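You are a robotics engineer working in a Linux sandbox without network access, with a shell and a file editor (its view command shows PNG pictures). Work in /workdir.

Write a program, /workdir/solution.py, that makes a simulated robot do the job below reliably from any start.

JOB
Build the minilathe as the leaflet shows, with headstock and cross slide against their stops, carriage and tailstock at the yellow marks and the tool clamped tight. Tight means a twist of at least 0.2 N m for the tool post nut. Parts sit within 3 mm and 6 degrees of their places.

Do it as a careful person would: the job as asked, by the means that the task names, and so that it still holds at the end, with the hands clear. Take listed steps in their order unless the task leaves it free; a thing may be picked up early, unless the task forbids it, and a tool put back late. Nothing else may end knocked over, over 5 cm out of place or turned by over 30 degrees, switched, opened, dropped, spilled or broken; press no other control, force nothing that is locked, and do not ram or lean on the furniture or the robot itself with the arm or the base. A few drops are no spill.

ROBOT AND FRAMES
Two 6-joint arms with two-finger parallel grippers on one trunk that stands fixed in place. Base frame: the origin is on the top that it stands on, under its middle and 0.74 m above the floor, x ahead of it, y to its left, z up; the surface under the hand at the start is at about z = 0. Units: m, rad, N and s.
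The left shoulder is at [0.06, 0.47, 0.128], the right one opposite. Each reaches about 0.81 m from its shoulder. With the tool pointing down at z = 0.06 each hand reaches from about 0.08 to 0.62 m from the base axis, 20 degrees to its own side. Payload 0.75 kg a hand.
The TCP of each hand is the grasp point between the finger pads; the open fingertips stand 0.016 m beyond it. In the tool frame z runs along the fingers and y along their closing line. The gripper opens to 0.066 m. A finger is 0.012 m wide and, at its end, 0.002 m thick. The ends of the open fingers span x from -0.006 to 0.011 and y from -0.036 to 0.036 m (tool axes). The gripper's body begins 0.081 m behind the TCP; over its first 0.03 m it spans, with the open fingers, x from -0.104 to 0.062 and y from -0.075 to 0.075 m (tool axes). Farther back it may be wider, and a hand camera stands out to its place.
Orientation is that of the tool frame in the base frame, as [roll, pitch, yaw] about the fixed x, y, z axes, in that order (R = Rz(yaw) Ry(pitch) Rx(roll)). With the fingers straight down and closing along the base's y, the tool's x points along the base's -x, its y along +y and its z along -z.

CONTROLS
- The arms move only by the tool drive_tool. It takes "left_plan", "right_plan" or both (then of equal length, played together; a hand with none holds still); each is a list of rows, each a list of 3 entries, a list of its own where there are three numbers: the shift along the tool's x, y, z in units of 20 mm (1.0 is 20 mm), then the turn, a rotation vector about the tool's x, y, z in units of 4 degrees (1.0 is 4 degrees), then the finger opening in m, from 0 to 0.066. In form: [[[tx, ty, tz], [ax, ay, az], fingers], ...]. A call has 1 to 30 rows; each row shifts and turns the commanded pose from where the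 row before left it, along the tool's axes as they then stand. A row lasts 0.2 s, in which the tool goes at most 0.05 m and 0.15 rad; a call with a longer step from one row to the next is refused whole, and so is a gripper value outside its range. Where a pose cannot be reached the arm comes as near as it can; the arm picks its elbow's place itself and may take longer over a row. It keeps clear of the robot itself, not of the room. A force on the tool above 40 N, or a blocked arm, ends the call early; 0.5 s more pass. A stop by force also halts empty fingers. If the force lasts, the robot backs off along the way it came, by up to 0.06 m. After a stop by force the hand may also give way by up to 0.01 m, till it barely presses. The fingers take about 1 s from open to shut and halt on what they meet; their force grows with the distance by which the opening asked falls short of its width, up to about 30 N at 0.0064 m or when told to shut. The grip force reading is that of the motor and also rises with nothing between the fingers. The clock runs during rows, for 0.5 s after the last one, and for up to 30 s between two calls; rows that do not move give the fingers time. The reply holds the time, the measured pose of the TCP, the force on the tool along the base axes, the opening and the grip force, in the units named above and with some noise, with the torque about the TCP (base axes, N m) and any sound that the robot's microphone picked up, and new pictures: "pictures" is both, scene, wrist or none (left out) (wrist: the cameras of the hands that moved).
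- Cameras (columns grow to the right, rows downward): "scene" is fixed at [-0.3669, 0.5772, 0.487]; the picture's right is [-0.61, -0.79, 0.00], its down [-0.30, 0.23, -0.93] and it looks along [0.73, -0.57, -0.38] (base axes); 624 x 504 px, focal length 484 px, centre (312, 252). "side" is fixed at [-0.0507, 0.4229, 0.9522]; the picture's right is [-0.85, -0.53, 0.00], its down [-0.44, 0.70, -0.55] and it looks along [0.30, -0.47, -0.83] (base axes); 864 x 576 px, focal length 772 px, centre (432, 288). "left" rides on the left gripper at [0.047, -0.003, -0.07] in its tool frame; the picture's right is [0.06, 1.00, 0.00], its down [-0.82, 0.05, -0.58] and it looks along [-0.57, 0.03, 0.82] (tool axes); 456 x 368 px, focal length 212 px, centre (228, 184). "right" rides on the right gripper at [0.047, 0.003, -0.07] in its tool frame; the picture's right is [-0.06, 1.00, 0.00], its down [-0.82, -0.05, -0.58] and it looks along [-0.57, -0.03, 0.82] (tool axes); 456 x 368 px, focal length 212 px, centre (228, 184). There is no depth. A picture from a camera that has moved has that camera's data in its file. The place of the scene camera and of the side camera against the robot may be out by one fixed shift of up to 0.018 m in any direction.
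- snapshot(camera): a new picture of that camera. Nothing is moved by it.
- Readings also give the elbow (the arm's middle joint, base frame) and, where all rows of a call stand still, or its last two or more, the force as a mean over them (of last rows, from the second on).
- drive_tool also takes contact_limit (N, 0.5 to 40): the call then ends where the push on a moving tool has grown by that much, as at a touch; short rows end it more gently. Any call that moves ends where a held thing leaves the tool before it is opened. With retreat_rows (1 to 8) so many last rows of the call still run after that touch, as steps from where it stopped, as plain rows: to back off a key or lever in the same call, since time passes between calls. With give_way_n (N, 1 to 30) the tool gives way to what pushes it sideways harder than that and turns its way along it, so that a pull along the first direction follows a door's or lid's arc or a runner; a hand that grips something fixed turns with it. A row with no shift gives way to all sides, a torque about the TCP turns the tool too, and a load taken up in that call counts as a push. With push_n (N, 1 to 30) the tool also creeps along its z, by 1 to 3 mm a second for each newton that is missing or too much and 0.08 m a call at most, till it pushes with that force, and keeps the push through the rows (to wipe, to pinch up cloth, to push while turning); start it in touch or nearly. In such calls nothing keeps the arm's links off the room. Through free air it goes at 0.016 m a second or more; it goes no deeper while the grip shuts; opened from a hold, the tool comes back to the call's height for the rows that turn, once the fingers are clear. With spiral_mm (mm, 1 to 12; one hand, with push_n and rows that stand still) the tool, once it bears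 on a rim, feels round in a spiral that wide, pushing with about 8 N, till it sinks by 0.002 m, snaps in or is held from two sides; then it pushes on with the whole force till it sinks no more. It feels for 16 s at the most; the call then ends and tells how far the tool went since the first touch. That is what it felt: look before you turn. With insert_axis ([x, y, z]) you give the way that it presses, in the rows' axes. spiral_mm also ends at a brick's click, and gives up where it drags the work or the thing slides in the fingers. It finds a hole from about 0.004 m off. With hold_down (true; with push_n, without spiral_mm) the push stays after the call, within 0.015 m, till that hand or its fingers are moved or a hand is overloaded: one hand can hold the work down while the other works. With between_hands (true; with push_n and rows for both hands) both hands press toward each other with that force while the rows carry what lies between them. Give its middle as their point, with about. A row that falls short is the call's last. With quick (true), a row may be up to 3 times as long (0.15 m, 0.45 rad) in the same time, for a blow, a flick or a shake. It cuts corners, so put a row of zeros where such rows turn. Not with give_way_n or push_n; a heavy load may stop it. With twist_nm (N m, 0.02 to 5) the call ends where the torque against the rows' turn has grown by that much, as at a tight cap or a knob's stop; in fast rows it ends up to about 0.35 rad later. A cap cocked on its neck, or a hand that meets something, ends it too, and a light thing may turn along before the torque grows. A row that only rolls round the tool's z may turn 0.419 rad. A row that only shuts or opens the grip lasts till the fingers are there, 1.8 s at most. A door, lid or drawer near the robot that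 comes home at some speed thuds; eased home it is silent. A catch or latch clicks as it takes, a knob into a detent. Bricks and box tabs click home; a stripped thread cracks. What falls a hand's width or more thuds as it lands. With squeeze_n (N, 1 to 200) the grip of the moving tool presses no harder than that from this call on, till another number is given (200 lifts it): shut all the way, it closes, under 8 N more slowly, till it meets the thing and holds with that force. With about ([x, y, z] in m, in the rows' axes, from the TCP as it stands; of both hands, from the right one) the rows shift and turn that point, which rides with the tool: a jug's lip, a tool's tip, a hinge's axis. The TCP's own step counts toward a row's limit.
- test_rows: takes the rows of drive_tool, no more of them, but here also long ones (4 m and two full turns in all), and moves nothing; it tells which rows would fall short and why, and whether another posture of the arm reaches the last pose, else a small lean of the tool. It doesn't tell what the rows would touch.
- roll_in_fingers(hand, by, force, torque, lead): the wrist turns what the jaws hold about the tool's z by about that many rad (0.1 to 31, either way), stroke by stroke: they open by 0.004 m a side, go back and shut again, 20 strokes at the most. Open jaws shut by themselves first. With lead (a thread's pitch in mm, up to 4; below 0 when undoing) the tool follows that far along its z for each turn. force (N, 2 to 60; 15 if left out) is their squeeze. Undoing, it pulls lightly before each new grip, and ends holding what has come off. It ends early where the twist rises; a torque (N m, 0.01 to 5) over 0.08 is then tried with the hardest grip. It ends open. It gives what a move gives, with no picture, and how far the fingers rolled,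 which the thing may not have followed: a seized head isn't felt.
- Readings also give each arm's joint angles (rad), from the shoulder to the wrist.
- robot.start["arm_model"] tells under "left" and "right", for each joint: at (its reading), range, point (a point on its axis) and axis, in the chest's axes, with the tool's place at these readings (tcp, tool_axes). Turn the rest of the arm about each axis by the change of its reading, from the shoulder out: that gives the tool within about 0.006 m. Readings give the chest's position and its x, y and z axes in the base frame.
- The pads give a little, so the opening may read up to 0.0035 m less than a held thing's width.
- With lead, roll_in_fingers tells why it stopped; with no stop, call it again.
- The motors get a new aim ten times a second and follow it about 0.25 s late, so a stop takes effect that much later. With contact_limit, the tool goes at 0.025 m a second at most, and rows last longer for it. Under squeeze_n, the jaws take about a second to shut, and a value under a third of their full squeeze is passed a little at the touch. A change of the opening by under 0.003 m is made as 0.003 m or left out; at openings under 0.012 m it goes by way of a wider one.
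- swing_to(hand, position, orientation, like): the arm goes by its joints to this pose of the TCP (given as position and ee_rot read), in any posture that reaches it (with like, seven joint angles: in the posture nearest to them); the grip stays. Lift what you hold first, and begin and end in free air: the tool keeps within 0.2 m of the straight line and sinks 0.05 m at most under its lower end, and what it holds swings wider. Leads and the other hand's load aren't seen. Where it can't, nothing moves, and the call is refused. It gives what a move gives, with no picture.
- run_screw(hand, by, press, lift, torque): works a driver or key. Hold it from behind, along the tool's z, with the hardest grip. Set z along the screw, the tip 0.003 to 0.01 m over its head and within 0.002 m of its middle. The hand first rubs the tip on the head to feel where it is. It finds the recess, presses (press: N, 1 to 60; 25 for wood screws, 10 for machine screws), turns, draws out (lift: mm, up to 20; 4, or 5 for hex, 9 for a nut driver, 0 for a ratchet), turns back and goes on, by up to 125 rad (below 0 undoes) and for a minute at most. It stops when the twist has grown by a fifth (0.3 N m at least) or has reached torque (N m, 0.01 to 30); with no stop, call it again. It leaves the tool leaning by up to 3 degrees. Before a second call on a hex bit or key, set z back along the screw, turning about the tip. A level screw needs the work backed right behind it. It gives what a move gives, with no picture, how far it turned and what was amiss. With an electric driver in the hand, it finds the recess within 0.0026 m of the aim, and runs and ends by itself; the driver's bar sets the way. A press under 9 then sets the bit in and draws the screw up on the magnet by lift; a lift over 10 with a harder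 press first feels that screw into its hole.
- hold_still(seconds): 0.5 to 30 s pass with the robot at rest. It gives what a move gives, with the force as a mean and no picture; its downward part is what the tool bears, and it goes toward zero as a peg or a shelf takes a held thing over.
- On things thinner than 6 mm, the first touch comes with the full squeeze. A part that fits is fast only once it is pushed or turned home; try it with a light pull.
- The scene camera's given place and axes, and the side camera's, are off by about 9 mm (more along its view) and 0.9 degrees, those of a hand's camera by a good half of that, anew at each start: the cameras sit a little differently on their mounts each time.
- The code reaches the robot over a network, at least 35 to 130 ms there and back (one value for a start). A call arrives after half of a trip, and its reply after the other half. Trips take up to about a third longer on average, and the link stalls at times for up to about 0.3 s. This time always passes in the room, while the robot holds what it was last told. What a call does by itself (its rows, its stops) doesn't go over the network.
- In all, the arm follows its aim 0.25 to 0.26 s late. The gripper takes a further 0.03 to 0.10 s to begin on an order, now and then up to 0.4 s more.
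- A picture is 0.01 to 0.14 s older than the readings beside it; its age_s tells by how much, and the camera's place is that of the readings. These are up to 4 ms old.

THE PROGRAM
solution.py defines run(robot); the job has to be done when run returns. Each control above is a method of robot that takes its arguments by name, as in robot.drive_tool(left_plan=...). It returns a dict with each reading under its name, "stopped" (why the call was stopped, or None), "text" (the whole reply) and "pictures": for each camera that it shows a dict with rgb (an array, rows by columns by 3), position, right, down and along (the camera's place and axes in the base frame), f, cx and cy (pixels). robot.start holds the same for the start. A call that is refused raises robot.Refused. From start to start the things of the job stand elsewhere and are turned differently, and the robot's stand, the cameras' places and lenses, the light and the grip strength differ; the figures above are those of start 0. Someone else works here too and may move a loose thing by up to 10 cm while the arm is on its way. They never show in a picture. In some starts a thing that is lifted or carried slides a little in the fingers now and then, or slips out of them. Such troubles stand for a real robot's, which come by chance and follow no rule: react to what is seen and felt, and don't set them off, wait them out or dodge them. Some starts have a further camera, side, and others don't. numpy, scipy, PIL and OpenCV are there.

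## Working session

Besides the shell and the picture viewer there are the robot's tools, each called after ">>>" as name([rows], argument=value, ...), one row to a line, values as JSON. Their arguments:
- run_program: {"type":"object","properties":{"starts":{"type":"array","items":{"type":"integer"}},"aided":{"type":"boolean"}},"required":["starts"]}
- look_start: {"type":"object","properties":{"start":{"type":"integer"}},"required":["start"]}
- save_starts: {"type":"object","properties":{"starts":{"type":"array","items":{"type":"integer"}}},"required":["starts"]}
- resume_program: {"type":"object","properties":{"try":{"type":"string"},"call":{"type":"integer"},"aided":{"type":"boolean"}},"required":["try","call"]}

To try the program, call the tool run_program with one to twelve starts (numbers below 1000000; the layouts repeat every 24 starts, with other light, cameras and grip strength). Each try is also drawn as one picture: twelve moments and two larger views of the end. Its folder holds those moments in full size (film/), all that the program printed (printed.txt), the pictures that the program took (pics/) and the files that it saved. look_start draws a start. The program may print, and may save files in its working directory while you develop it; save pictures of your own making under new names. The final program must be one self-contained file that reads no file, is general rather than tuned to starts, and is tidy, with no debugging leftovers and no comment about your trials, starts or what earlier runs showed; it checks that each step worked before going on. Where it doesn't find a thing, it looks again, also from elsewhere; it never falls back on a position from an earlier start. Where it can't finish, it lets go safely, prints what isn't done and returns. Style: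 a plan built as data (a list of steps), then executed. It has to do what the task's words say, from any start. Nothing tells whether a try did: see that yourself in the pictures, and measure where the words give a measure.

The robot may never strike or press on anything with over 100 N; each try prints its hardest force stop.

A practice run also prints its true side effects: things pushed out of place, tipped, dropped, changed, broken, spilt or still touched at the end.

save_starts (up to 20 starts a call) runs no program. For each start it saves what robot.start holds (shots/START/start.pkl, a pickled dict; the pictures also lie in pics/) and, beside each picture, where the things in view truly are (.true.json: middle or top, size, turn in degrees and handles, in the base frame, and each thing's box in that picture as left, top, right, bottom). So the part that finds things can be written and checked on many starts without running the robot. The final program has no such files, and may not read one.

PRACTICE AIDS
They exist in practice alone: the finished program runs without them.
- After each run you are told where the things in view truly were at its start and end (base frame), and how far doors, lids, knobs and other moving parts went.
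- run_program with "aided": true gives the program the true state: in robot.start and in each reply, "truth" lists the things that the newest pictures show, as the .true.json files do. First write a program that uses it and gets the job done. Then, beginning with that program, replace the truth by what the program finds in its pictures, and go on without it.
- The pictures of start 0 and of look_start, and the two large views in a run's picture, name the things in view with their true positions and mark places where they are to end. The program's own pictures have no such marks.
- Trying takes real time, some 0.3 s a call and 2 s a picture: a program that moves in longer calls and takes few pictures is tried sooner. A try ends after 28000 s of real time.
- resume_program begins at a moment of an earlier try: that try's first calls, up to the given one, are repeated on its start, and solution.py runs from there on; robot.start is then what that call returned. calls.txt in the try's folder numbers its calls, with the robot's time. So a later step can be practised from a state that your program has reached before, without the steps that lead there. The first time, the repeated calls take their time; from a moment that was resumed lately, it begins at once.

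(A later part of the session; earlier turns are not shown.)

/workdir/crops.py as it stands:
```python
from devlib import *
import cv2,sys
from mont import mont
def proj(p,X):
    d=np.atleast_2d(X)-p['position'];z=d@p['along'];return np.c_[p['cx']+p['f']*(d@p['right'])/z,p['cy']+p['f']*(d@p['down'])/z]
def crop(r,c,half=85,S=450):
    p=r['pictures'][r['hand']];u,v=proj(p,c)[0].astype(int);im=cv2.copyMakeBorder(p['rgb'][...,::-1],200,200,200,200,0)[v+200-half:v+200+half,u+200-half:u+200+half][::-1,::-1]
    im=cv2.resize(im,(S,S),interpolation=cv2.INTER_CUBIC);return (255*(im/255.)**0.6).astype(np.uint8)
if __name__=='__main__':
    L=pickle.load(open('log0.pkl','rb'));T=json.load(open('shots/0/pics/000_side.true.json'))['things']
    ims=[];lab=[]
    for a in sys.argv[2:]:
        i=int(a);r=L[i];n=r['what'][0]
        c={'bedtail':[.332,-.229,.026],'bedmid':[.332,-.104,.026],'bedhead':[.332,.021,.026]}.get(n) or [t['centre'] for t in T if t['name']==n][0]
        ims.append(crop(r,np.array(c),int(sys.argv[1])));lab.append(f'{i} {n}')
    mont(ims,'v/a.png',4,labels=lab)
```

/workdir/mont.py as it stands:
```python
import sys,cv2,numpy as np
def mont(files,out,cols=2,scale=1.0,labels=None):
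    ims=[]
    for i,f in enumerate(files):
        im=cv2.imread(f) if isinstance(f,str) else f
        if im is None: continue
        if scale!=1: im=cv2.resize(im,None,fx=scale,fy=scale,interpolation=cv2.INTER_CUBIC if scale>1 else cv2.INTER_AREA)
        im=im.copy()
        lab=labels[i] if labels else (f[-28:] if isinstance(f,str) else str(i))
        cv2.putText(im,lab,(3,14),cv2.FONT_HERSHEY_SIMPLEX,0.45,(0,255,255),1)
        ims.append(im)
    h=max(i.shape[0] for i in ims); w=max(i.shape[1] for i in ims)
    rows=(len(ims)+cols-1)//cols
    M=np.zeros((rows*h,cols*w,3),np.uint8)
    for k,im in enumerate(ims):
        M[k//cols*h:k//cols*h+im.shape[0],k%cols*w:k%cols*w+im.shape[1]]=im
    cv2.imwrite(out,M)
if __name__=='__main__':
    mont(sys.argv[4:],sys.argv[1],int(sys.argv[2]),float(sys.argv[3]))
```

View /workdir/v/b.png

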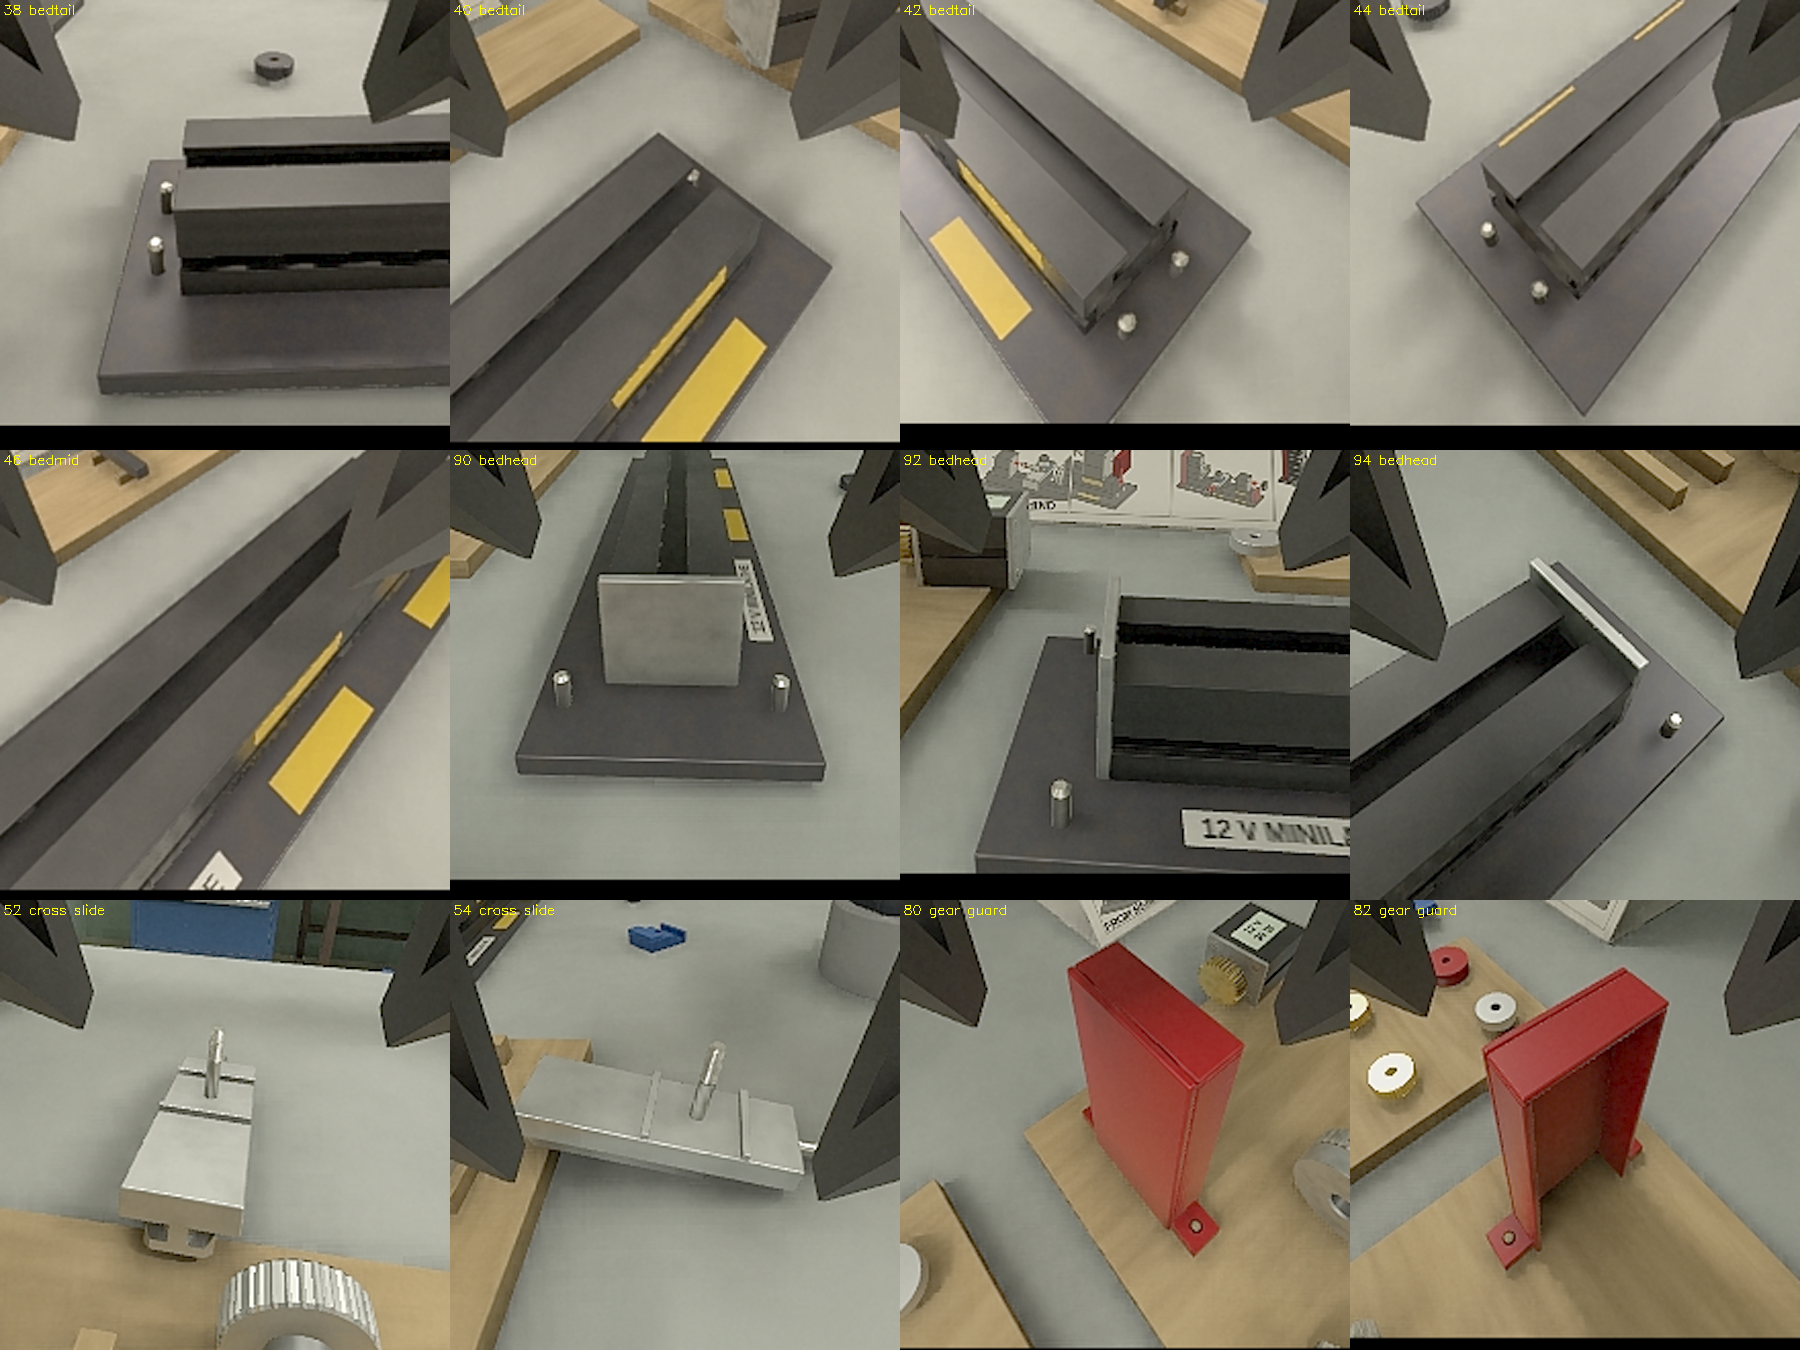

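View /workdir/v/a.png

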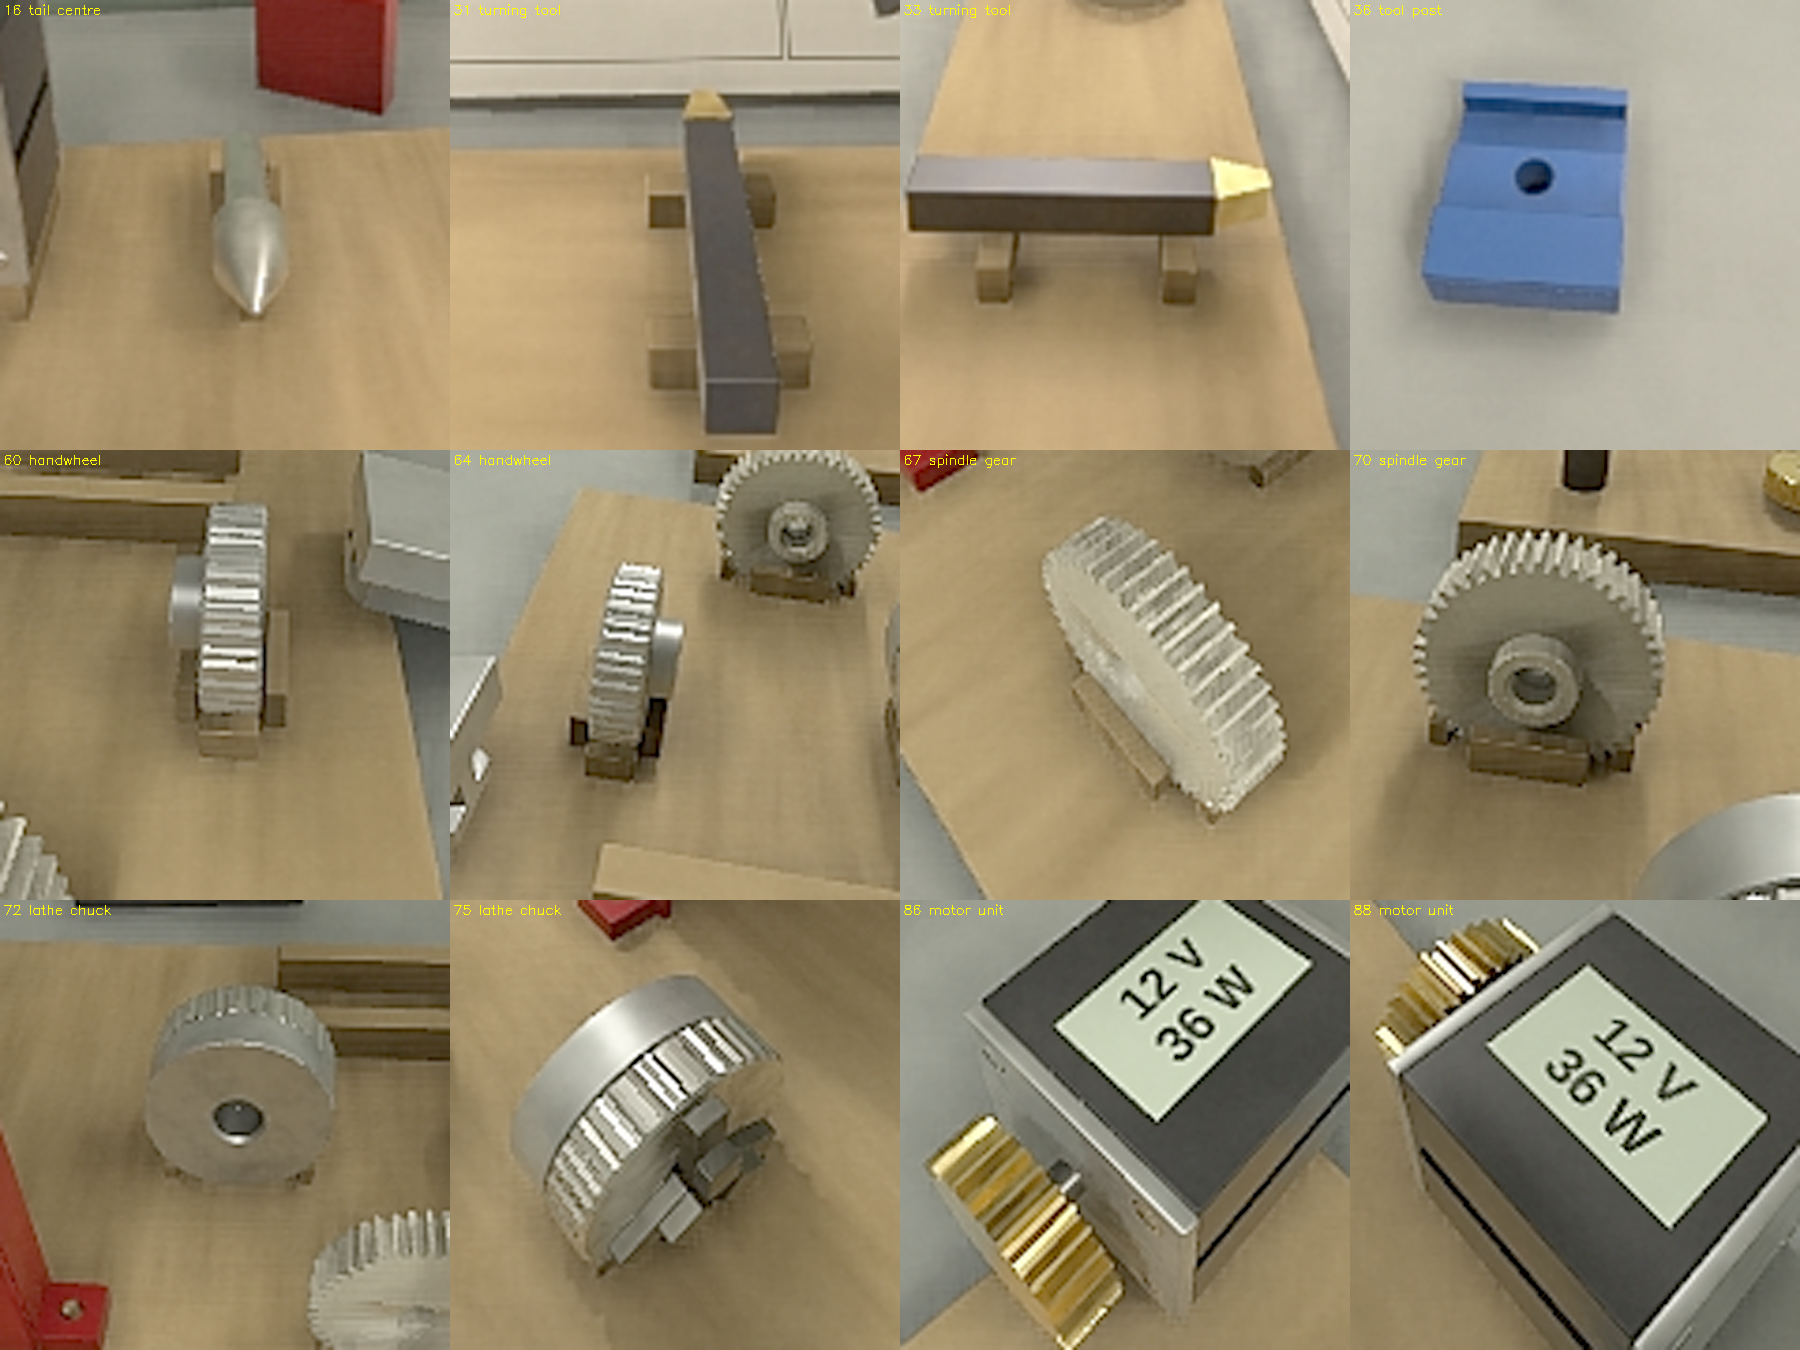

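```bash
cd /workdir
mkdir -p src; cat > src/a_geo.py <<'E'
"""Builds the minilathe of the leaflet with two arms and their hand cameras.

Lengths are millimetres and poses are 4 x 4 matrices throughout; only the calls to the robot use metres.
"""
from dataclasses import dataclass, field
from itertools import product

import cv2
import numpy as np

X, Y, Z = np.eye(3)
DEG = np.pi / 180


# ---------------------------------------------------------------- poses

def rot(vector):
    """Rotation matrix of a rotation vector."""
    return cv2.Rodrigues(np.asarray(vector, float))[0]


def rotvec(R):
    """Rotation vector of a rotation matrix."""
    skew = np.array([R[2, 1] - R[1, 2], R[0, 2] - R[2, 0], R[1, 0] - R[0, 1]]) / 2
    sine, cosine = norm(skew), (R[0, 0] + R[1, 1] + R[2, 2] - 1) / 2
    if sine < 1e-6:
        return skew if cosine > 0 else cv2.Rodrigues(np.ascontiguousarray(R[:3, :3]))[0].ravel()
    return skew / sine * np.arctan2(sine, cosine)


def norm(v):
    return np.sqrt((np.asarray(v) ** 2).sum(-1))


def unit(v):
    return v / np.maximum(norm(v), 1e-12)[..., None]


def pose(at=(0, 0, 0), R=None):
    T = np.eye(4)
    T[:3, 3] = at
    if R is not None:
        T[:3, :3] = R
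    return T


def shift(x=0.0, y=0.0, z=0.0):
    return pose((x, y, z))


def turn(axis, degrees):
    return pose(R=rot(axis * degrees * DEG))


def inv(T):
    return pose(-T[:3, 3] @ T[:3, :3], T[:3, :3].T)


def apply(T, points):
    return np.asarray(points, float) @ T[:3, :3].T + T[:3, 3]


def nudge(T, step):
    """T shifted and turned about its own origin by a 6-vector in base axes."""
    return pose(T[:3, 3] + step[:3], rot(step[3:]) @ T[:3, :3])


def gap(A, B):
    """The nudge that takes A to B."""
    return np.r_[B[:3, 3] - A[:3, 3], rotvec(B[:3, :3] @ A[:3, :3].T)]


def moved(T, by):
    return pose(T[:3, 3] + by, T[:3, :3])


# ---------------------------------------------------------------- solids

# Usual colour of each material under neutral light.
MATERIALS = {
    "unknown": (120, 120, 120), "table": (135, 135, 135), "metal": (150, 150, 150), "black": (42, 42, 46),
    "hole": (15, 15, 15), "wood": (150, 112, 68), "red": (140, 22, 26), "blue": (28, 68, 150),
    "yellow": (200, 155, 35), "brass": (160, 125, 45), "label": (195, 205, 185), "finger": (30, 30, 30),
}
MATERIAL = {name: index for index, name in enumerate(MATERIALS)}
COLOURS = np.array(list(MATERIALS.values()), np.float32)


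class Solid:
    """A convex body between two polygons with equally many corners."""

    def __init__(self, material, first, second, smooth=False, edges=True):
        first, second = np.array(first, float), np.array(second, float)
        n = len(first)
        k = np.arange(n)
        after = (k + 1) % n
        self.material, self.smooth, self.edges = MATERIAL[material], smooth, edges
        self.corners = np.r_[first, second]
        self.centre = (self.corners.min(0) + self.corners.max(0)) / 2
        self.radius = norm(self.corners - self.centre).max()
        normals = np.r_[np.cross(second[after] - first, second - first[after]),
                        [np.cross(ring - ring[0], ring[after] - ring[0]).sum(0) for ring in (first, second)]]
        on_face = np.r_[(first + second + first[after] + second[after]) / 4, [first.mean(0), second.mean(0)]]
        outward = np.sign(((on_face - self.corners.mean(0)) * normals).sum(1))
        self.normals = unit(normals) * outward[:, None]
        self.offsets = (self.corners @ self.normals.T).max(0)
        self.ends = np.r_[np.c_[k, after], np.c_[k, after] + n, np.c_[k, k + n]]
        self.sides = np.r_[np.c_[k, 0 * k + n], np.c_[k, 0 * k + n + 1], np.c_[k, (k - 1) % n]]
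        self.outline_only = np.r_[np.zeros(2 * n, bool), np.full(n, smooth)]


def lift(axis, along, section):
    """3-D points of a section, given in the two other coordinates, at a place along an axis."""
    return np.insert(np.array(section, float), "xyz".index(axis), along, axis=1)


def rectangle(u, v):
    return [(u[0], v[0]), (u[1], v[0]), (u[1], v[1]), (u[0], v[1])]


def span(half):
    return (-half, half) if np.isscalar(half) else half


def taper(material, axis, along, first, second, **options):
    """A body along an axis from one rectangle to another; a lone number stands for a span about zero."""
    return Solid(material, *(lift(axis, a, rectangle(*map(span, r))) for a, r in zip(span(along), (first, second))),
                 **options)


def box(material, x, y, z, **options):
    return taper(material, "z", z, (x, y), (x, y), **options)


def rod(material, axis, along, radius, at=(0, 0), **options):
    """A cylinder, or with two radii a cone."""
    radii = np.broadcast_to(radius, 2)
    n = 12 if radii.max() < 4.5 else 20 if radii.max() < 10 else 32
    angles = (np.arange(n) + 0.5) * 2 * np.pi / n
    circle = np.c_[np.cos(angles), np.sin(angles)] * (2 / 3 / np.cos(np.pi / n) + 1 / 3)
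    return Solid(material, *(lift(axis, a, circle * r + at) for a, r in zip(span(along), radii)), smooth=True, **options)


class Shape:
    """A rigid thing made of convex solids."""

    def __init__(self, *solids):
        self.solids = solids
        self.corners = np.concatenate([s.corners for s in solids])
        self.low, self.high = self.corners.min(0), self.corners.max(0)
        self.centre = (self.low + self.high) / 2
        self.radius = norm(self.corners - self.centre).max()
        self.normals = np.concatenate([s.normals for s in solids])
        self.offsets = np.concatenate([s.offsets for s in solids])
        self.first_face = np.cumsum([0] + [len(s.normals) for s in solids])[:-1]
        first_corner = np.cumsum([0] + [len(s.corners) for s in solids])
        drawn = [i for i, s in enumerate(solids) if s.edges] or [0]
        self.ends = np.concatenate([solids[i].ends + first_corner[i] for i in drawn])
        self.sides = np.concatenate([solids[i].sides + self.first_face[i] for i in drawn])
        self.outline_only = np.concatenate([solids[i].outline_only for i in drawn])

    def distance(self, points):
        """Lower bound of the distance of points from the surface; negative inside."""
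        heights = points @ self.normals.T - self.offsets
        return np.maximum.reduceat(heights, self.first_face, axis=1).min(1)

    def cast(self, eye, rays):
        """For unit rays from one point: range, normal and material of the first hit."""
        reach = np.full(len(rays), np.inf)
        normal = np.zeros((len(rays), 3))
        material = np.zeros(len(rays), int)
        for solid in self.solids:
            to_centre = solid.centre - eye
            near = np.flatnonzero(to_centre @ to_centre - (rays @ to_centre) ** 2 < solid.radius ** 2)
            if not near.size:
                continue
            slope = rays[near] @ solid.normals.T
            t = (solid.offsets - solid.normals @ eye) / np.where(slope == 0, 1e-12, slope)
            entering = np.where(slope < 0, t, -np.inf)
            face = entering.argmax(1)
            enter = entering[np.arange(len(near)), face]
            hit = (enter > 0) & (enter < np.where(slope >= 0, t, np.inf).min(1)) & (enter < reach[near])
            near = near[hit]
            reach[near], normal[near], material[near] = enter[hit], solid.normals[face[hit]], solid.material
        return reach, normal, material
E
cat > dm.py <<'E'
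# parametric dev models
from src.a_geo import *
import json,os
P0=dict(
 bed=dict(L=156,W=45,z0=1,zp=8,x0=-126,x1=134,w=22,zt=46,slot=6,lip=4,sw=12,sd=11.5,st=3,ws=22,zs=52,gx=-139,gy=35,ex=144,ey=13,pr=2.5,ph=9,m1=18,m2=100,ml=21,my0=-39,my1=-28,mz0=32,mz1=43,lx0=-105,lx1=-35,ly0=-40,ly1=-29),
 headstock=dict(l=22,t=3,w=23,h=56,zs=36,r0=4,r1=5,e0=-41,e1=41,px=0,py=12,pr=2.5,ph=6.5,g0=26,g1=30),
 tailstock=dict(l=19,t=3,w=23,h=56,zs=36,r1=3,e1=37,rh=4,g0=26,g1=30),
 carriage=dict(w=22,y0=-38.5,y1=38.5,h=17,st=3,zs=22,slot=6,lip=4,sw=12,sd=11.5),
 slide=dict(w=18,y0=-50,y1=50,h=10,sy=-15,sr=3,sz=40,stub=-65,stz=5,r=3,r0=-31,r1=1,rw=1,rh=2),
 motor=dict(l=22,t=3,w=22,h=40,g0=-41,g1=-31,gr=14,gz=18,lx=15,ly=11,s0=18,s1=22),
 guard=dict(x0=-10.5,x1=10.5,w=28,h=131,t=2,f=42.5,fx0=-7,fx1=7,fh=4,hy=35,hr=3,hx=0),
 gear=dict(r=20.6,t=10,hr=7,hl=5,b=4),
 wheel=dict(r=17.2,t=10,hr=7,hl=6,b=3),
 chuck=dict(r=23,t=12,r2=23,t2=22,b=5),
 centre=dict(r=4,l=30,R=7.5,l2=42,l3=54),
 post=dict(x0=-18,x1=18,w=15,h=12,c0=-15.5,c1=-6,cz=5,m=6,mz=9,hr=3.5),
 tool=dict(w=4,y0=-27,y1=19,y2=27,tw=1),
 ring=dict(r=15.5,h=8,b=3.5), nut=dict(r=11,h=9,b=3),
 stop=dict(t=7,w=23,h=42),
)
def pin(x,y,z,r,h): return [rod('metal','z',(z,z+h),r,(x,y)),rod('metal','z',(z+h,z+h+2.5),(r,0.8),(x,y),edges=False)]
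def foot(axis,l0,l1):
    return [taper('metal',axis,(l0,l1),(5,(-5,0)),(5,(-5,0)),edges=False),taper('metal',axis,(l0,l1),(11,(-11,-5)),(11,(-11,-5)),edges=False)]
def build(n,p):
    from types import SimpleNamespace as S
    p=S(**p)
    if n=='bed':
        r=(p.x0,p.x1);s=[box('black',p.L,p.W,(p.z0,p.zp)),box('black',r,p.w,(p.zp,p.zt-p.sd)),box('metal',(p.x0-p.st,p.x0),p.ws,(p.zp,p.zs)),box('label',(p.lx0,p.lx1),(p.ly0,p.ly1),(p.zp,p.zp+.1))]
        for g in(-1,1):
            s+=[box('black',r,(g*p.sw,g*p.w),(p.zt-p.sd,p.zt-p.lip)),box('black',r,(g*p.slot,g*p.w),(p.zt-p.lip,p.zt))]+pin(p.gx,g*p.gy,p.zp,p.pr,p.ph)+pin(p.ex,g*p.ey,p.zp,p.pr,p.ph)
        for m in(p.m1,p.m2): s+=[box('yellow',(m-p.ml,m+p.ml),(p.my0,p.my1),(p.zp,p.zp+.1)),box('yellow',(m-p.ml,m+p.ml),(-p.w-.1,-p.w),(p.mz0,p.mz1))]
    if n in('headstock','tailstock'):
        s=[box('black',p.l,p.w,(0,p.h)),box('metal',(p.l,p.l+p.t),p.w,(0,p.h)),box('metal',(-p.l-p.t,-p.l),p.w,(0,p.h)),box('hole',p.l-.1,p.w+.05,(p.g0,p.g1)),rod('metal','x',(p.l+p.t,p.e1),p.r1,(0,p.zs))]+foot('x',-p.l,p.l)
        if n=='headstock': s+=[rod('metal','x',(p.e0,-p.l-p.t),p.r0,(0,p.zs))]+pin(p.px,p.py,p.h,p.pr,p.ph)+pin(p.px,-p.py,p.h,p.pr,p.ph)
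        else: s+=[rod('hole','x',(-p.l-p.t-.05,-p.l),p.rh,(0,p.zs))]
    if n=='carriage':
        r=(p.y0,p.y1);s=[box('black',p.w,r,(0,p.h-p.sd)),box('metal',p.w,(p.y1,p.y1+p.st),(0,p.zs))]+foot('x',-20,20)
        for g in(-1,1): s+=[box('black',(g*p.sw,g*p.w),r,(p.h-p.sd,p.h-p.lip)),box('black',(g*p.slot,g*p.w),r,(p.h-p.lip,p.h))]
    if n=='slide':
        s=[box('metal',p.w,(p.y0,p.y1),(0,p.h)),rod('metal','z',(p.h,p.sz),p.sr,(0,p.sy)),rod('metal','y',(p.stub,p.y0),p.r,(0,p.stz))]+[box('metal',p.w,(y-p.rw,y+p.rw),(p.h,p.h+p.rh)) for y in(p.r0,p.r1)]+foot('y',-20,48)
    if n=='motor':
        s=[box('black',p.l,p.w,(0,p.h)),box('metal',(p.l,p.l+p.t),p.w,(0,p.h)),box('metal',(-p.l-p.t,-p.l),p.w,(0,p.h)),box('hole',p.l-.1,p.w+.05,(p.s0,p.s1)),rod('brass','x',(p.g0,p.g1),p.gr,(0,p.gz)),box('label',p.lx,p.ly,(p.h,p.h+.1))]
    if n=='guard':
        s=[box('red',(p.x0,p.x0+p.t),p.w,(0,p.h)),box('red',(p.x0,p.x1),p.w,(p.h-p.t,p.h))]
        for g in(-1,1): s+=[box('red',(p.x0,p.x1),(g*(p.w-p.t),g*p.w),(0,p.h)),box('red',(p.fx0,p.fx1),(g*p.w,g*p.f),(0,p.fh)),rod('hole','z',(p.fh,p.fh+.05),p.hr,(p.hx,g*p.hy))]
    if n in('gear','wheel'): s=[rod('metal','z',(p.hl,p.hl+p.t),p.r),rod('metal','z',(0,p.hl),p.hr),rod('hole','z',(-.05,0),p.b)]
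    if n=='chuck': s=[rod('metal','z',(0,p.t),p.r),rod('metal','z',(p.t,p.t2),p.r2),rod('hole','z',(-.05,0),p.b),rod('metal','z',(p.t2,30),12,edges=False)]
    if n=='centre': s=[rod('metal','z',(0,p.l),p.r),rod('metal','z',(p.l,p.l2),p.R),rod('metal','z',(p.l2,p.l3),(p.R,.5))]
    if n=='post': s=[box('blue',(p.x0,p.c0),p.w,(0,p.mz)),box('blue',(p.c0,p.c1),p.w,(0,p.cz)),box('blue',(p.c1,p.m),p.w,(0,p.mz)),box('blue',(p.m,p.x1),p.w,(0,p.h)),rod('hole','z',(p.mz,p.mz+.05),p.hr)]
    if n=='tool': s=[box('black',p.w,(p.y0,p.y1),(0,2*p.w)),taper('brass','y',(p.y1,p.y2),(p.w,(0,2*p.w)),(p.tw,(4,2*p.w)))]
    if n in('ring','nut'): s=[rod('metal' if n=='ring' else 'black','z',(0,p.h),p.r),rod('hole','z',(p.h,p.h+.05),p.b)]
    if n=='stop': s=[box('red',p.t,p.w,(0,p.h))]
    return Shape(*s)
NAME={'lathe bed':'bed','headstock':'headstock','tailstock':'tailstock','spindle gear':'gear','motor unit':'motor','gear guard':'guard','lathe chuck':'chuck','carriage':'carriage','cross slide':'slide','tool post':'post','turning tool':'tool','clamp ring':'ring','tail centre':'centre','end stop':'stop','handwheel':'wheel'}
E
cat > t1.py <<'E'
from dm import *
import pickle
from mont import mont
L=pickle.load(open('log0.pkl','rb'));T=json.load(open('shots/0/pics/000_side.true.json'))['things']
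objs=[]
for t in T:
    n=NAME[t['name']];s=build(n,P0[n]);R=turn(Z,t['yaw'])
    if t['tilt']==90: R=R@turn(Y,90)
    objs.append((n,s,pose(np.array(t['centre'])*1000)@R@pose(-s.centre)))
    print(n,s.high-s.low,t['size'])
ims=[]
for i in(2,42,60,90):
    r=L[i];p=r['pictures'][r['hand']];C=pose(p['position']*1000,np.c_[p['right'],p['down'],p['along']]);im=cv2.resize(p['rgb'][...,::-1],None,fx=2,fy=2)
    for n,s,Tm in objs:
        c=apply(inv(C)@Tm,s.corners)
        if c[:,2].min()<20: continue
        u=((c[:,:2]/c[:,2:]*p['f']+[p['cx'],p['cy']])*2).astype(int)
        for (a,b),o in zip(s.ends,s.outline_only):
            if not o: cv2.line(im,tuple(u[a].tolist()),tuple(u[b].tolist()),(0,255,0),1)
    ims.append(im)
mont(ims,'v/a.png',2,0.8)
E
python3 t1.py
```

```text
bed [312.  90.  51.] [0.312, 0.09, 0.052]
headstock [82.  46.1 76. ] [0.082, 0.046, 0.076]
gear [41.13387025 41.13387025 15.05      ] [0.042, 0.042, 0.015]
motor [66.  44.1 40.1] [0.066, 0.044, 0.04]
guard [ 21.  85. 131.] [0.021, 0.085, 0.131]
chuck [45.92616581 45.92616581 30.05      ] [0.046, 0.046, 0.03]
carriage [44. 80. 33.] [0.044, 0.08, 0.033]
slide [ 36. 115.  51.] [0.036, 0.115, 0.051]
post [36. 30. 12.] [0.036, 0.03, 0.012]
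tool [ 8. 54.  8.] [0.008, 0.054, 0.008]
ring [30.95024218 30.95024218  8.05      ] [0.031, 0.031, 0.008]
tailstock [59.05 46.1  67.  ] [0.059, 0.046, 0.067]
centre [14.9384417 14.9384417 54.       ] [0.015, 0.015, 0.054]
stop [14. 46. 42.] [0.014, 0.046, 0.042]
wheel [34.34478487 34.34478487 16.05      ] [0.035, 0.035, 0.016]
wheel [34.34478487 34.34478487 16.05      ] [0.035, 0.035, 0.016]
```

View /workdir/v/a.png

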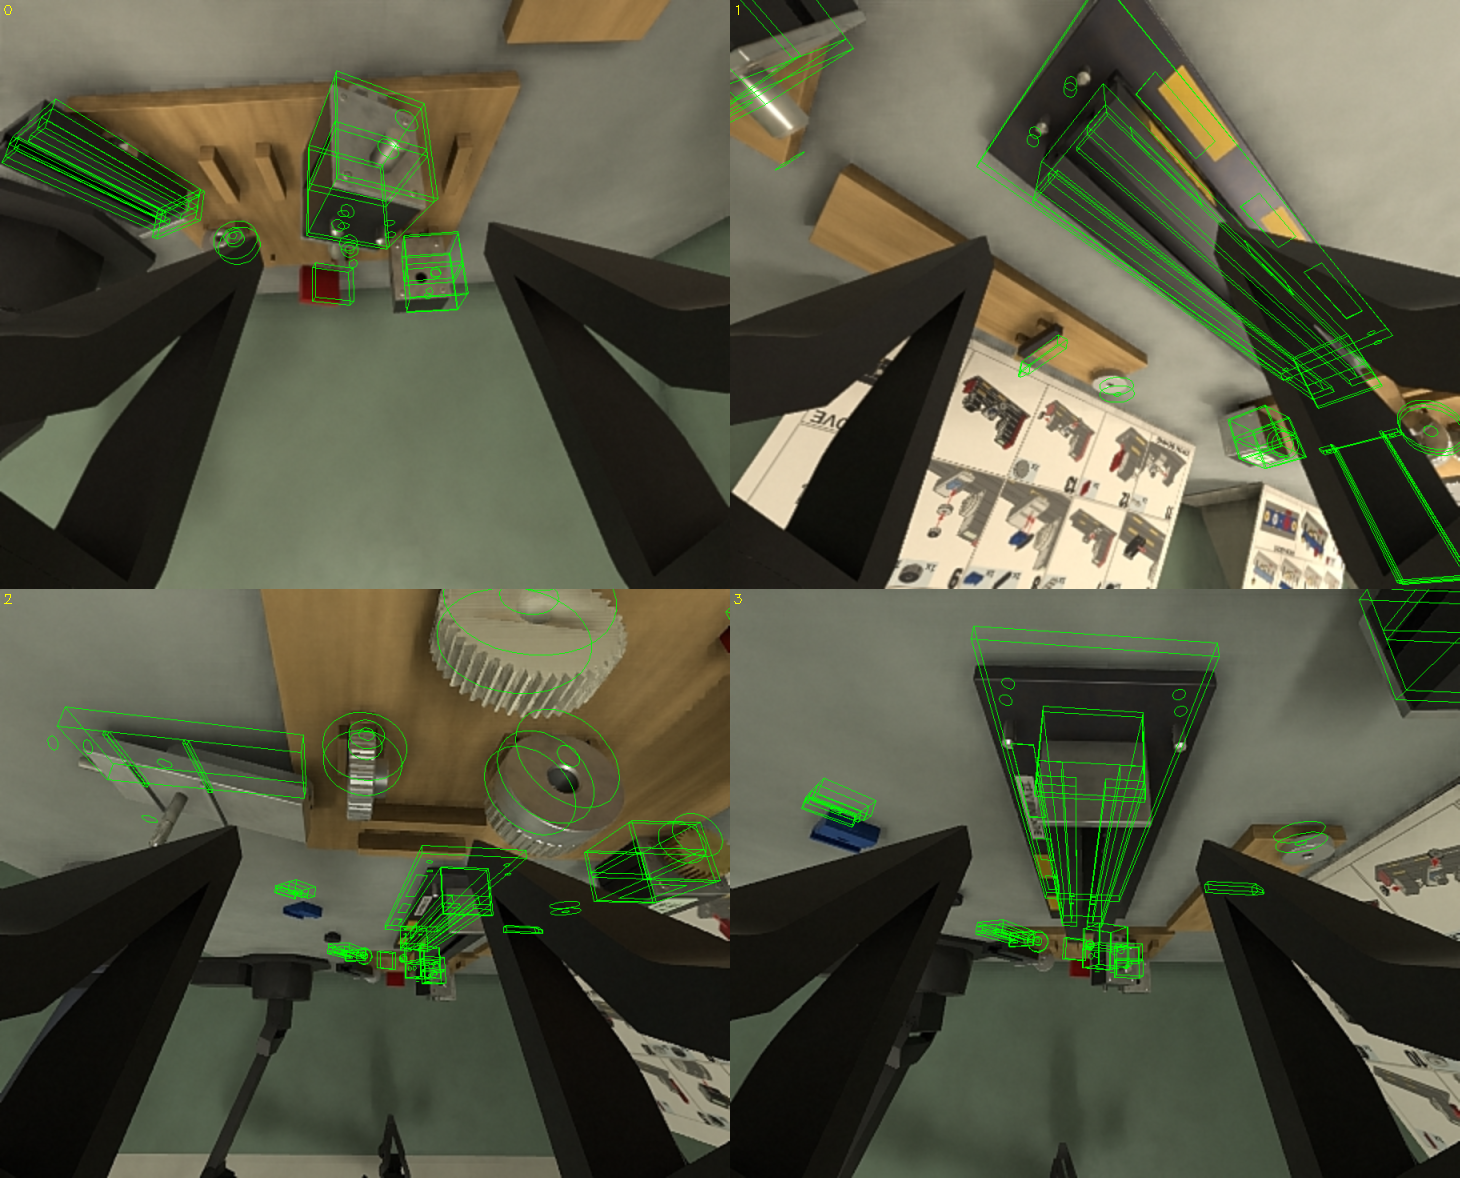

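```bash
cd /workdir; python3 - <<'E'
s=open('src/a_geo.py').read()
s=s.replace('''        self.ends = np.concatenate([solids[i].ends + first_corner[i] for i in drawn])
        self.sides = np.concatenate([solids[i].sides + self.first_face[i] for i in drawn])
        self.outline_only = np.concatenate([solids[i].outline_only for i in drawn])
''','''        ends = np.concatenate([solids[i].ends + first_corner[i] for i in drawn])
        along = self.corners[ends[:, 1]] - self.corners[ends[:, 0]]
        counts = np.ceil(norm(along) / 1.2).astype(int)
        edge = np.repeat(np.arange(len(ends)), counts)
        # Marks are points closely spaced along the edges, each with the piece of edge that it stands for.
        self.mark_ends = ends[edge]
        self.mark_share = np.concatenate([(np.arange(n) + 0.5) / n for n in counts])[:, None]
        self.marks = self.corners[ends[edge, 0]] + along[edge] * self.mark_share
        self.pieces = along[edge] / counts[edge, None]
        self.sides = np.concatenate([solids[i].sides + self.first_face[i] for i in drawn])[edge]
        self.outline_only = np.concatenate([solids[i].outline_only for i in drawn])[edge]
''')
open('src/a_geo.py','w').write(s)
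E
cat > src/c_vis.py <<'E'
from src.a_geo import *  # dev


# ---------------------------------------------------------------- fitting shapes to pictures

class Picture:
    """A camera picture with the best estimate T of the camera's pose."""

    def __init__(self, data):
        self.rgb = np.asarray(data["rgb"], np.float32)
        self.f, self.centre = data["f"], np.array([data["cx"], data["cy"]]) - 0.5
        axes = np.linalg.svd(np.c_[data["right"], data["down"], data["along"]])
        self.T = pose(np.array(data["position"]) * 1000, axes[0] @ axes[2])
        self.usable = np.zeros(self.rgb.shape[:2], np.uint8)
        self.usable[3:-3, 3:-3] = 1

    def project(self, points):
        """Pixels and depths of points."""
        local = (points - self.T[:3, 3]) @ self.T[:3, :3]
        return local[..., :2] / np.maximum(local[..., 2:], 1) * self.f + self.centre, local[..., 2]

    def rays(self, pixels):
        flat = (pixels - self.centre) / self.f
        return unit(flat @ self.T[:3, :2].T + self.T[:3, 2])

    def shows(self, pixels):
        height, width = self.usable.shape
        column, row = np.clip(np.rint(pixels), 0, (width - 1, height - 1)).astype(int).T
        return self.usable[row, column].T > 0

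    def may_show(self, thing):
        x, y, depth = (apply(thing.T, thing.shape.centre) - self.T[:3, 3]) @ self.T[:3, :3]
        half = self.centre / self.f
        return bool(np.all(np.abs([x, y]) - half * depth < thing.shape.radius * np.hypot(1, half)))


@dataclass(eq=False)
class Thing:
    name: str
    shape: Shape
    T: np.ndarray


def cast(things, eye, rays):
    """Range, normal and material of what unit rays meet first: one of the things, or the table."""
    down = rays[:, 2] < -0.05
    reach = np.where(down, -eye[2] / np.minimum(rays[:, 2], -0.05), 1e4)
    normal, material = np.tile(Z, (len(rays), 1)), np.where(down, MATERIAL["table"], MATERIAL["unknown"])
    for thing in things:
        R, to_centre = thing.T[:3, :3], apply(thing.T, thing.shape.centre) - eye
        near = np.flatnonzero(to_centre @ to_centre - (rays @ to_centre) ** 2 < thing.shape.radius ** 2)
        if near.size:
            r, n, m = thing.shape.cast((eye - thing.T[:3, 3]) @ R, rays[near] @ R)
            hit = r < reach[near]
            reach[near[hit]], normal[near[hit]], material[near[hit]] = r[hit], n[hit] @ R.T, m[hit]
    return reach, normal, material


def colour_steps():
    """For each pair of materials, the direction in which the colour changes; zero where it may go either way."""
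    step = COLOURS[None] - COLOURS[:, None]
    sure = norm(step) > 60
    for a, b in product(("metal", "unknown"), MATERIALS):
        if a == "unknown" or b not in ("black", "hole", "finger", "red", "blue"):
            sure[MATERIAL[a], MATERIAL[b]] = sure[MATERIAL[b], MATERIAL[a]] = False
    return unit(step) * sure[..., None]


COLOUR_STEPS = colour_steps()


class Edges:
    """The edges that a thing should show in a picture, and how edge-like the picture is across each of them."""

    STEP = 0.5

    def __init__(self, picture, thing, scene, search, spacing=3.0):
        self.picture, self.thing = picture, thing
        shape, eye = thing.shape, picture.T[:3, 3]
        facing = (shape.normals @ apply(inv(thing.T), eye) > shape.offsets)[shape.sides]
        index = np.flatnonzero(np.where(shape.outline_only, facing[:, 0] ^ facing[:, 1], facing.any(1)))
        points = apply(thing.T, shape.marks[index])
        pixels, depth = picture.project(points)
        along = picture.project(points + shape.pieces[index] @ thing.T[:3, :3].T)[0] - pixels
        length = norm(along) * ((depth > 20) & picture.shows(pixels))
        keep = np.diff(np.floor(np.cumsum(length) / spacing), prepend=0) > 0
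        index, points, pixels, along = index[keep], points[keep], pixels[keep], unit(along[keep])
        across = along[:, ::-1] * (-1, 1)

        rays = picture.rays(np.concatenate([pixels, pixels - 0.7 * across, pixels + 0.7 * across]))
        reach, normal, material = (np.stack(np.split(a, 3)) for a in cast(scene, eye, rays))
        hits = np.stack(np.split(rays, 3)) * reach[..., None]
        flush = ((normal[1] * normal[2]).sum(1) > 0.85) & (np.abs(((hits[1] - hits[2]) * normal[1]).sum(1)) < 0.6)
        keep = (reach[0] > norm(points - eye) - 0.7) & ~(flush & (material[1] == material[2]))
        keep &= picture.shows(pixels + 2 * across) & picture.shows(pixels - 2 * across)
        self.index, self.pixels, self.across = index[keep], pixels[keep], across[keep]
        self.step = COLOUR_STEPS[material[1], material[2]][keep]
        self.trust = np.where(self.step.any(1), 1.0, np.where((material[1] == material[2])[keep], 0.4, 0.7))
        self.offsets = np.arange(-search, search + 0.1, self.STEP)
        self.strength = self.scan(along[keep]) if keep.any() else np.zeros((0, len(self.offsets)))

    def __len__(self):
        return len(self.index)

    def scan(self, along):
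        """Between 0 and 1 at each offset across each edge: how much it looks like the expected edge."""
        offsets = np.arange(-3, len(self.offsets) + 3) * self.STEP + self.offsets[0]
        grid = self.pixels[:, None] + offsets[:, None] * self.across[:, None]
        colour = sum(cv2.remap(self.picture.rgb, (grid + side * along[:, None]).astype(np.float32), None,
                               cv2.INTER_LINEAR, borderMode=cv2.BORDER_REPLICATE) for side in (-1.3, 0, 1.3)) / 3
        change = (colour[:, 4:] + colour[:, 3:-1] - colour[:, 1:-3] - colour[:, :-4]) / 2
        size = np.where(self.step.any(1)[:, None], np.einsum("nkc,nc->nk", change, self.step), norm(change))
        before, here, after = size[:, :-2], size[:, 1:-1], size[:, 2:]
        peak = (here > before) & (here >= after) & (here > 0) & self.picture.shows(grid[:, 3:-3])
        self.places = self.offsets + self.STEP * np.clip((after - before) / np.maximum(4 * here - 2 * before - 2 * after, 1e-6), -0.5, 0.5)
        contrast = here / (8 + 0.1 * colour[:, 3:-3].mean(2))
        return peak * contrast ** 2 / (1 + contrast ** 2)

    def now(self):
        """For the present poses: the points, their offsets across the edges, and the offsets' gradients."""
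        picture = self.picture
        points = apply(self.thing.T, self.thing.shape.marks[self.index])
        pixels, depth = picture.project(points)
        slope = np.c_[self.across * picture.f, -((pixels - picture.centre) * self.across).sum(1)] / np.maximum(depth, 10)[:, None]
        return points, ((pixels - self.pixels) * self.across).sum(1), slope @ picture.T[:3, :3].T

    def match(self, offsets, width):
        """How far the likeliest edge lies from each offset, and how sure it is."""
        away = self.places - offsets[:, None]
        chance = self.strength * np.exp(-0.5 * (away / width) ** 2)
        total = chance.sum(1)
        return (chance * away).sum(1) / (total + 1e-9), self.trust * total / (total + 0.25)

    def support(self):
        """The share of the edges that the picture bears out at the present poses."""
        return self.match(self.now()[1], 0.7)[1].sum() / 0.8 / max(self.trust.sum(), 1e-9)
E
cat > ba.py <<'E'
# dev bundle adjustment with shape parameters
from dm import *
from src.c_vis import *
import pickle,copy,time
from mont import mont
np.set_printoptions(precision=2,suppress=True,linewidth=170)
def draw(p,things,c=None,half=None,S=3,sup=True):
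    im=cv2.resize((255*(p.rgb[...,::-1]/255)**0.65).astype(np.uint8),None,fx=S,fy=S,interpolation=cv2.INTER_CUBIC)
    vis=[t for t in things if p.may_show(t)]
    for t in vis:
        e=Edges(p,t,vis,3,spacing=2)
        if not len(e): continue
        d,w=e.match(e.now()[1],0.7)
        for u,ww in zip(e.pixels,w/e.trust): cv2.circle(im,tuple(np.rint((u+0.5)*S-0.5).astype(int).tolist()),1,(0,255,0) if ww>0.35 else (255,0,255),-1)
    if c is not None:
        u,v=((p.project(np.array(c,float))[0]+0.5)*S).astype(int);h=half*S;im=cv2.copyMakeBorder(im,h*3,h*3,h*3,h*3,0)[max(v+2*h,0):v+4*h,max(u+2*h,0):u+4*h]
    return im[::-1,::-1].copy()
def rough(p,things,span=26,rolls=range(-6,7,2)):
    vis=[t for t in things if p.may_show(t)];E=[Edges(p,t,vis,1) for t in vis];E=[e for e in E if len(e)]
    if not E: return
    px=np.concatenate([e.pixels for e in E]);ac=np.concatenate([e.across for e in E]);st=np.concatenate([e.step for e in E]);k=st.any(1);px,ac,st=px[k],ac[k],st[k]
    if len(px)<20: return
    sel=np.linspace(0,len(px)-1,250).astype(int);px,ac,st=px[sel],ac[sel],st[sel]
    g=cv2.GaussianBlur(p.rgb,(0,0),1.8);gx=cv2.Sobel(g,-1,1,0)/8*p.usable[...,None];gy=cv2.Sobel(g,-1,0,1)/8*p.usable[...,None]
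    rays=p.rays(px)@p.T[:3,:3];best=(-1e9,None)
    a=np.arange(-span,span+1,2)/p.f
    for r in rolls:
        W=np.array([(i,j,r*DEG) for i in a for j in a]);L=rays[None]-np.cross(W[:,None],rays[None]);U=(L[...,:2]/L[...,2:]*p.f+p.centre).astype(np.float32)
        G=(cv2.remap(gx,U,None,cv2.INTER_NEAREST)*st).sum(2)*ac[:,0]+(cv2.remap(gy,U,None,cv2.INTER_NEAREST)*st).sum(2)*ac[:,1]
        s=np.tanh(G/8).mean(1)-0.5*(W**2).sum(1);i=s.argmax()
        if s[i]>best[0]: best=s[i],W[i]
    p.T=p.T@pose(R=rot(best[1]));return best
def bundle(pics,things,P,widths,free=(),cam=(4,4*DEG),maxd=450,psig=2.0,verbose=True):
    keys=[(n,k) for n in P if n in free for k in P[n]];col={};m=0
    for o in pics+things: col[id(o)]=m;m+=6
    m0=m;m+=len(keys)
    for width in widths:
        EE=[]
        for p in pics:
            vis=[t for t in things if p.may_show(t)]
            EE+=[e for e in(Edges(p,t,vis,np.ceil(width*2.5+1)) for t in vis if norm(apply(t.T,t.shape.centre)-p.T[:3,3])<maxd+t.shape.radius) if len(e)>3]
        dS={}
        for j,(n,k) in enumerate(keys):
            t=[t for t in things if t.name==n]
            if not t: continue
            s=t[0].shape;q=dict(P[n]);q[k]+=0.01;c2=build(n,q).corners
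            if c2.shape!=s.corners.shape: continue
            dc=(c2-s.corners)/0.01;dS.setdefault(n,[]).append((m0+j,dc[s.mark_ends[:,0]]*(1-s.mark_share)+dc[s.mark_ends[:,1]]*s.mark_share))
        xs=np.zeros(m)
        for it in range(3):
            H=np.zeros((m,m));b=np.zeros(m);sw=0;sr=0
            for e in EE:
                pts,off,a=e.now();J=[a,np.cross(pts-e.thing.T[:3,3],a),-a,-np.cross(pts-e.picture.T[:3,3],a)];ix=list(range(col[id(e.thing)],col[id(e.thing)]+6))+list(range(col[id(e.picture)],col[id(e.picture)]+6))
                al=a@e.thing.T[:3,:3]
                for j,d in dS.get(e.thing.name,[]): v=(d[e.index]*al).sum(1);J.append(v[:,None]);ix.append(j);off=off+v*xs[j]
                J=np.concatenate(J,1);r,w=e.match(off,width);sw+=w.sum();sr+=(w*r*r).sum();w=w/(width*1.5)**2
                H[np.ix_(ix,ix)]+=J.T@(J*w[:,None]);b[ix]+=J.T@(w*r)
            for o in pics+things:
                i=col[id(o)];sg=np.repeat(cam,3) if o in pics else o.sig;Pi=np.diag(1/np.asarray(sg,float)**2);H[i:i+6,i:i+6]+=Pi;b[i:i+6]+=Pi@gap(o.T,o.T0)
            for j,(n,k) in enumerate(keys): sg=0.01 if k in FIX.get(n,()) else psig;H[m0+j,m0+j]+=1/sg**2;b[m0+j]+=(P0[n][k]-P[n][k]-xs[m0+j])/sg**2
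            x=np.linalg.solve(H,b);xs+=x
            for o in pics+things: o.T=nudge(o.T,x[col[id(o)]:col[id(o)]+6])
        for j,(n,k) in enumerate(keys): P[n][k]+=xs[m0+j]
        for t in things:
            if t.name in free: t.shape=build(t.name,P[t.name])
        if verbose: print('w',width,'n',sum(map(len,EE)),'weight %.0f rms %.2f'%(sw,np.sqrt(sr/sw)))
    sd=np.sqrt(np.diag(np.linalg.inv(H)))
    return {k:sd[m0+j] for j,k in enumerate(keys)}
FIX={}
def showP(P,sd,names=None):
    for n in names or P: print(n,' '.join(f"{k}={v:.2f}"+('?' if sd.get((n,k),9)>0.3 else '') for k,v in P[n].items()))
E
cat >> dm.py <<'E'
P0.update(tray1=dict(a=115,b=100,h=12),tray2=dict(a=115,b=80,h=12),tray3=dict(a=115,b=25,h=12))
_b=build
def build(n,p): return Shape(box('wood',p['a'],p['b'],(0,p['h']))) if n.startswith('tray') else _b(n,p)
E
cat > t1.py <<'E'
from ba import *
d=pickle.load(open('shots/0/start.pkl','rb'))['pictures'];p=Picture(d['side'])
def onz(u,v,z): r=p.rays(np.array([u,v])/2.4);return p.T[:3,3]+r*(z-p.T[2,3])/r[2]
off=np.array([384,250,0])-onz(460,960,143)*[1,1,0];print(off)
for q in ([(378,1070),(727,1328),(965,1020)],[(985,333),(1305,468),(1424,280)],[(683,575),(765,613),(985,358),(912,326)]): print(np.array([onz(*u,12) for u in q]))
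print(onz(1233,636,9),onz(719,571,20),onz(1172,812,9))
E
python3 t1.py
```

```text
[-2.5  4.5  0. ]
[[450.65 288.96  12.  ]
 [209.61 296.92  12.  ]
 [200.12  97.05  12.  ]]
[[ 472.51 -341.02   12.  ]
 [ 225.91 -350.79   12.  ]
 [ 235.5  -552.07   12.  ]]
[[ 519.24  -60.99   12.  ]
 [ 457.18  -64.83   12.  ]
 [ 459.5  -321.04   12.  ]
 [ 519.52 -319.39   12.  ]]
[ 201.2  -207.76    9.  ] [497.13 -71.49  20.  ] [170.41 -77.89   9.  ]
```

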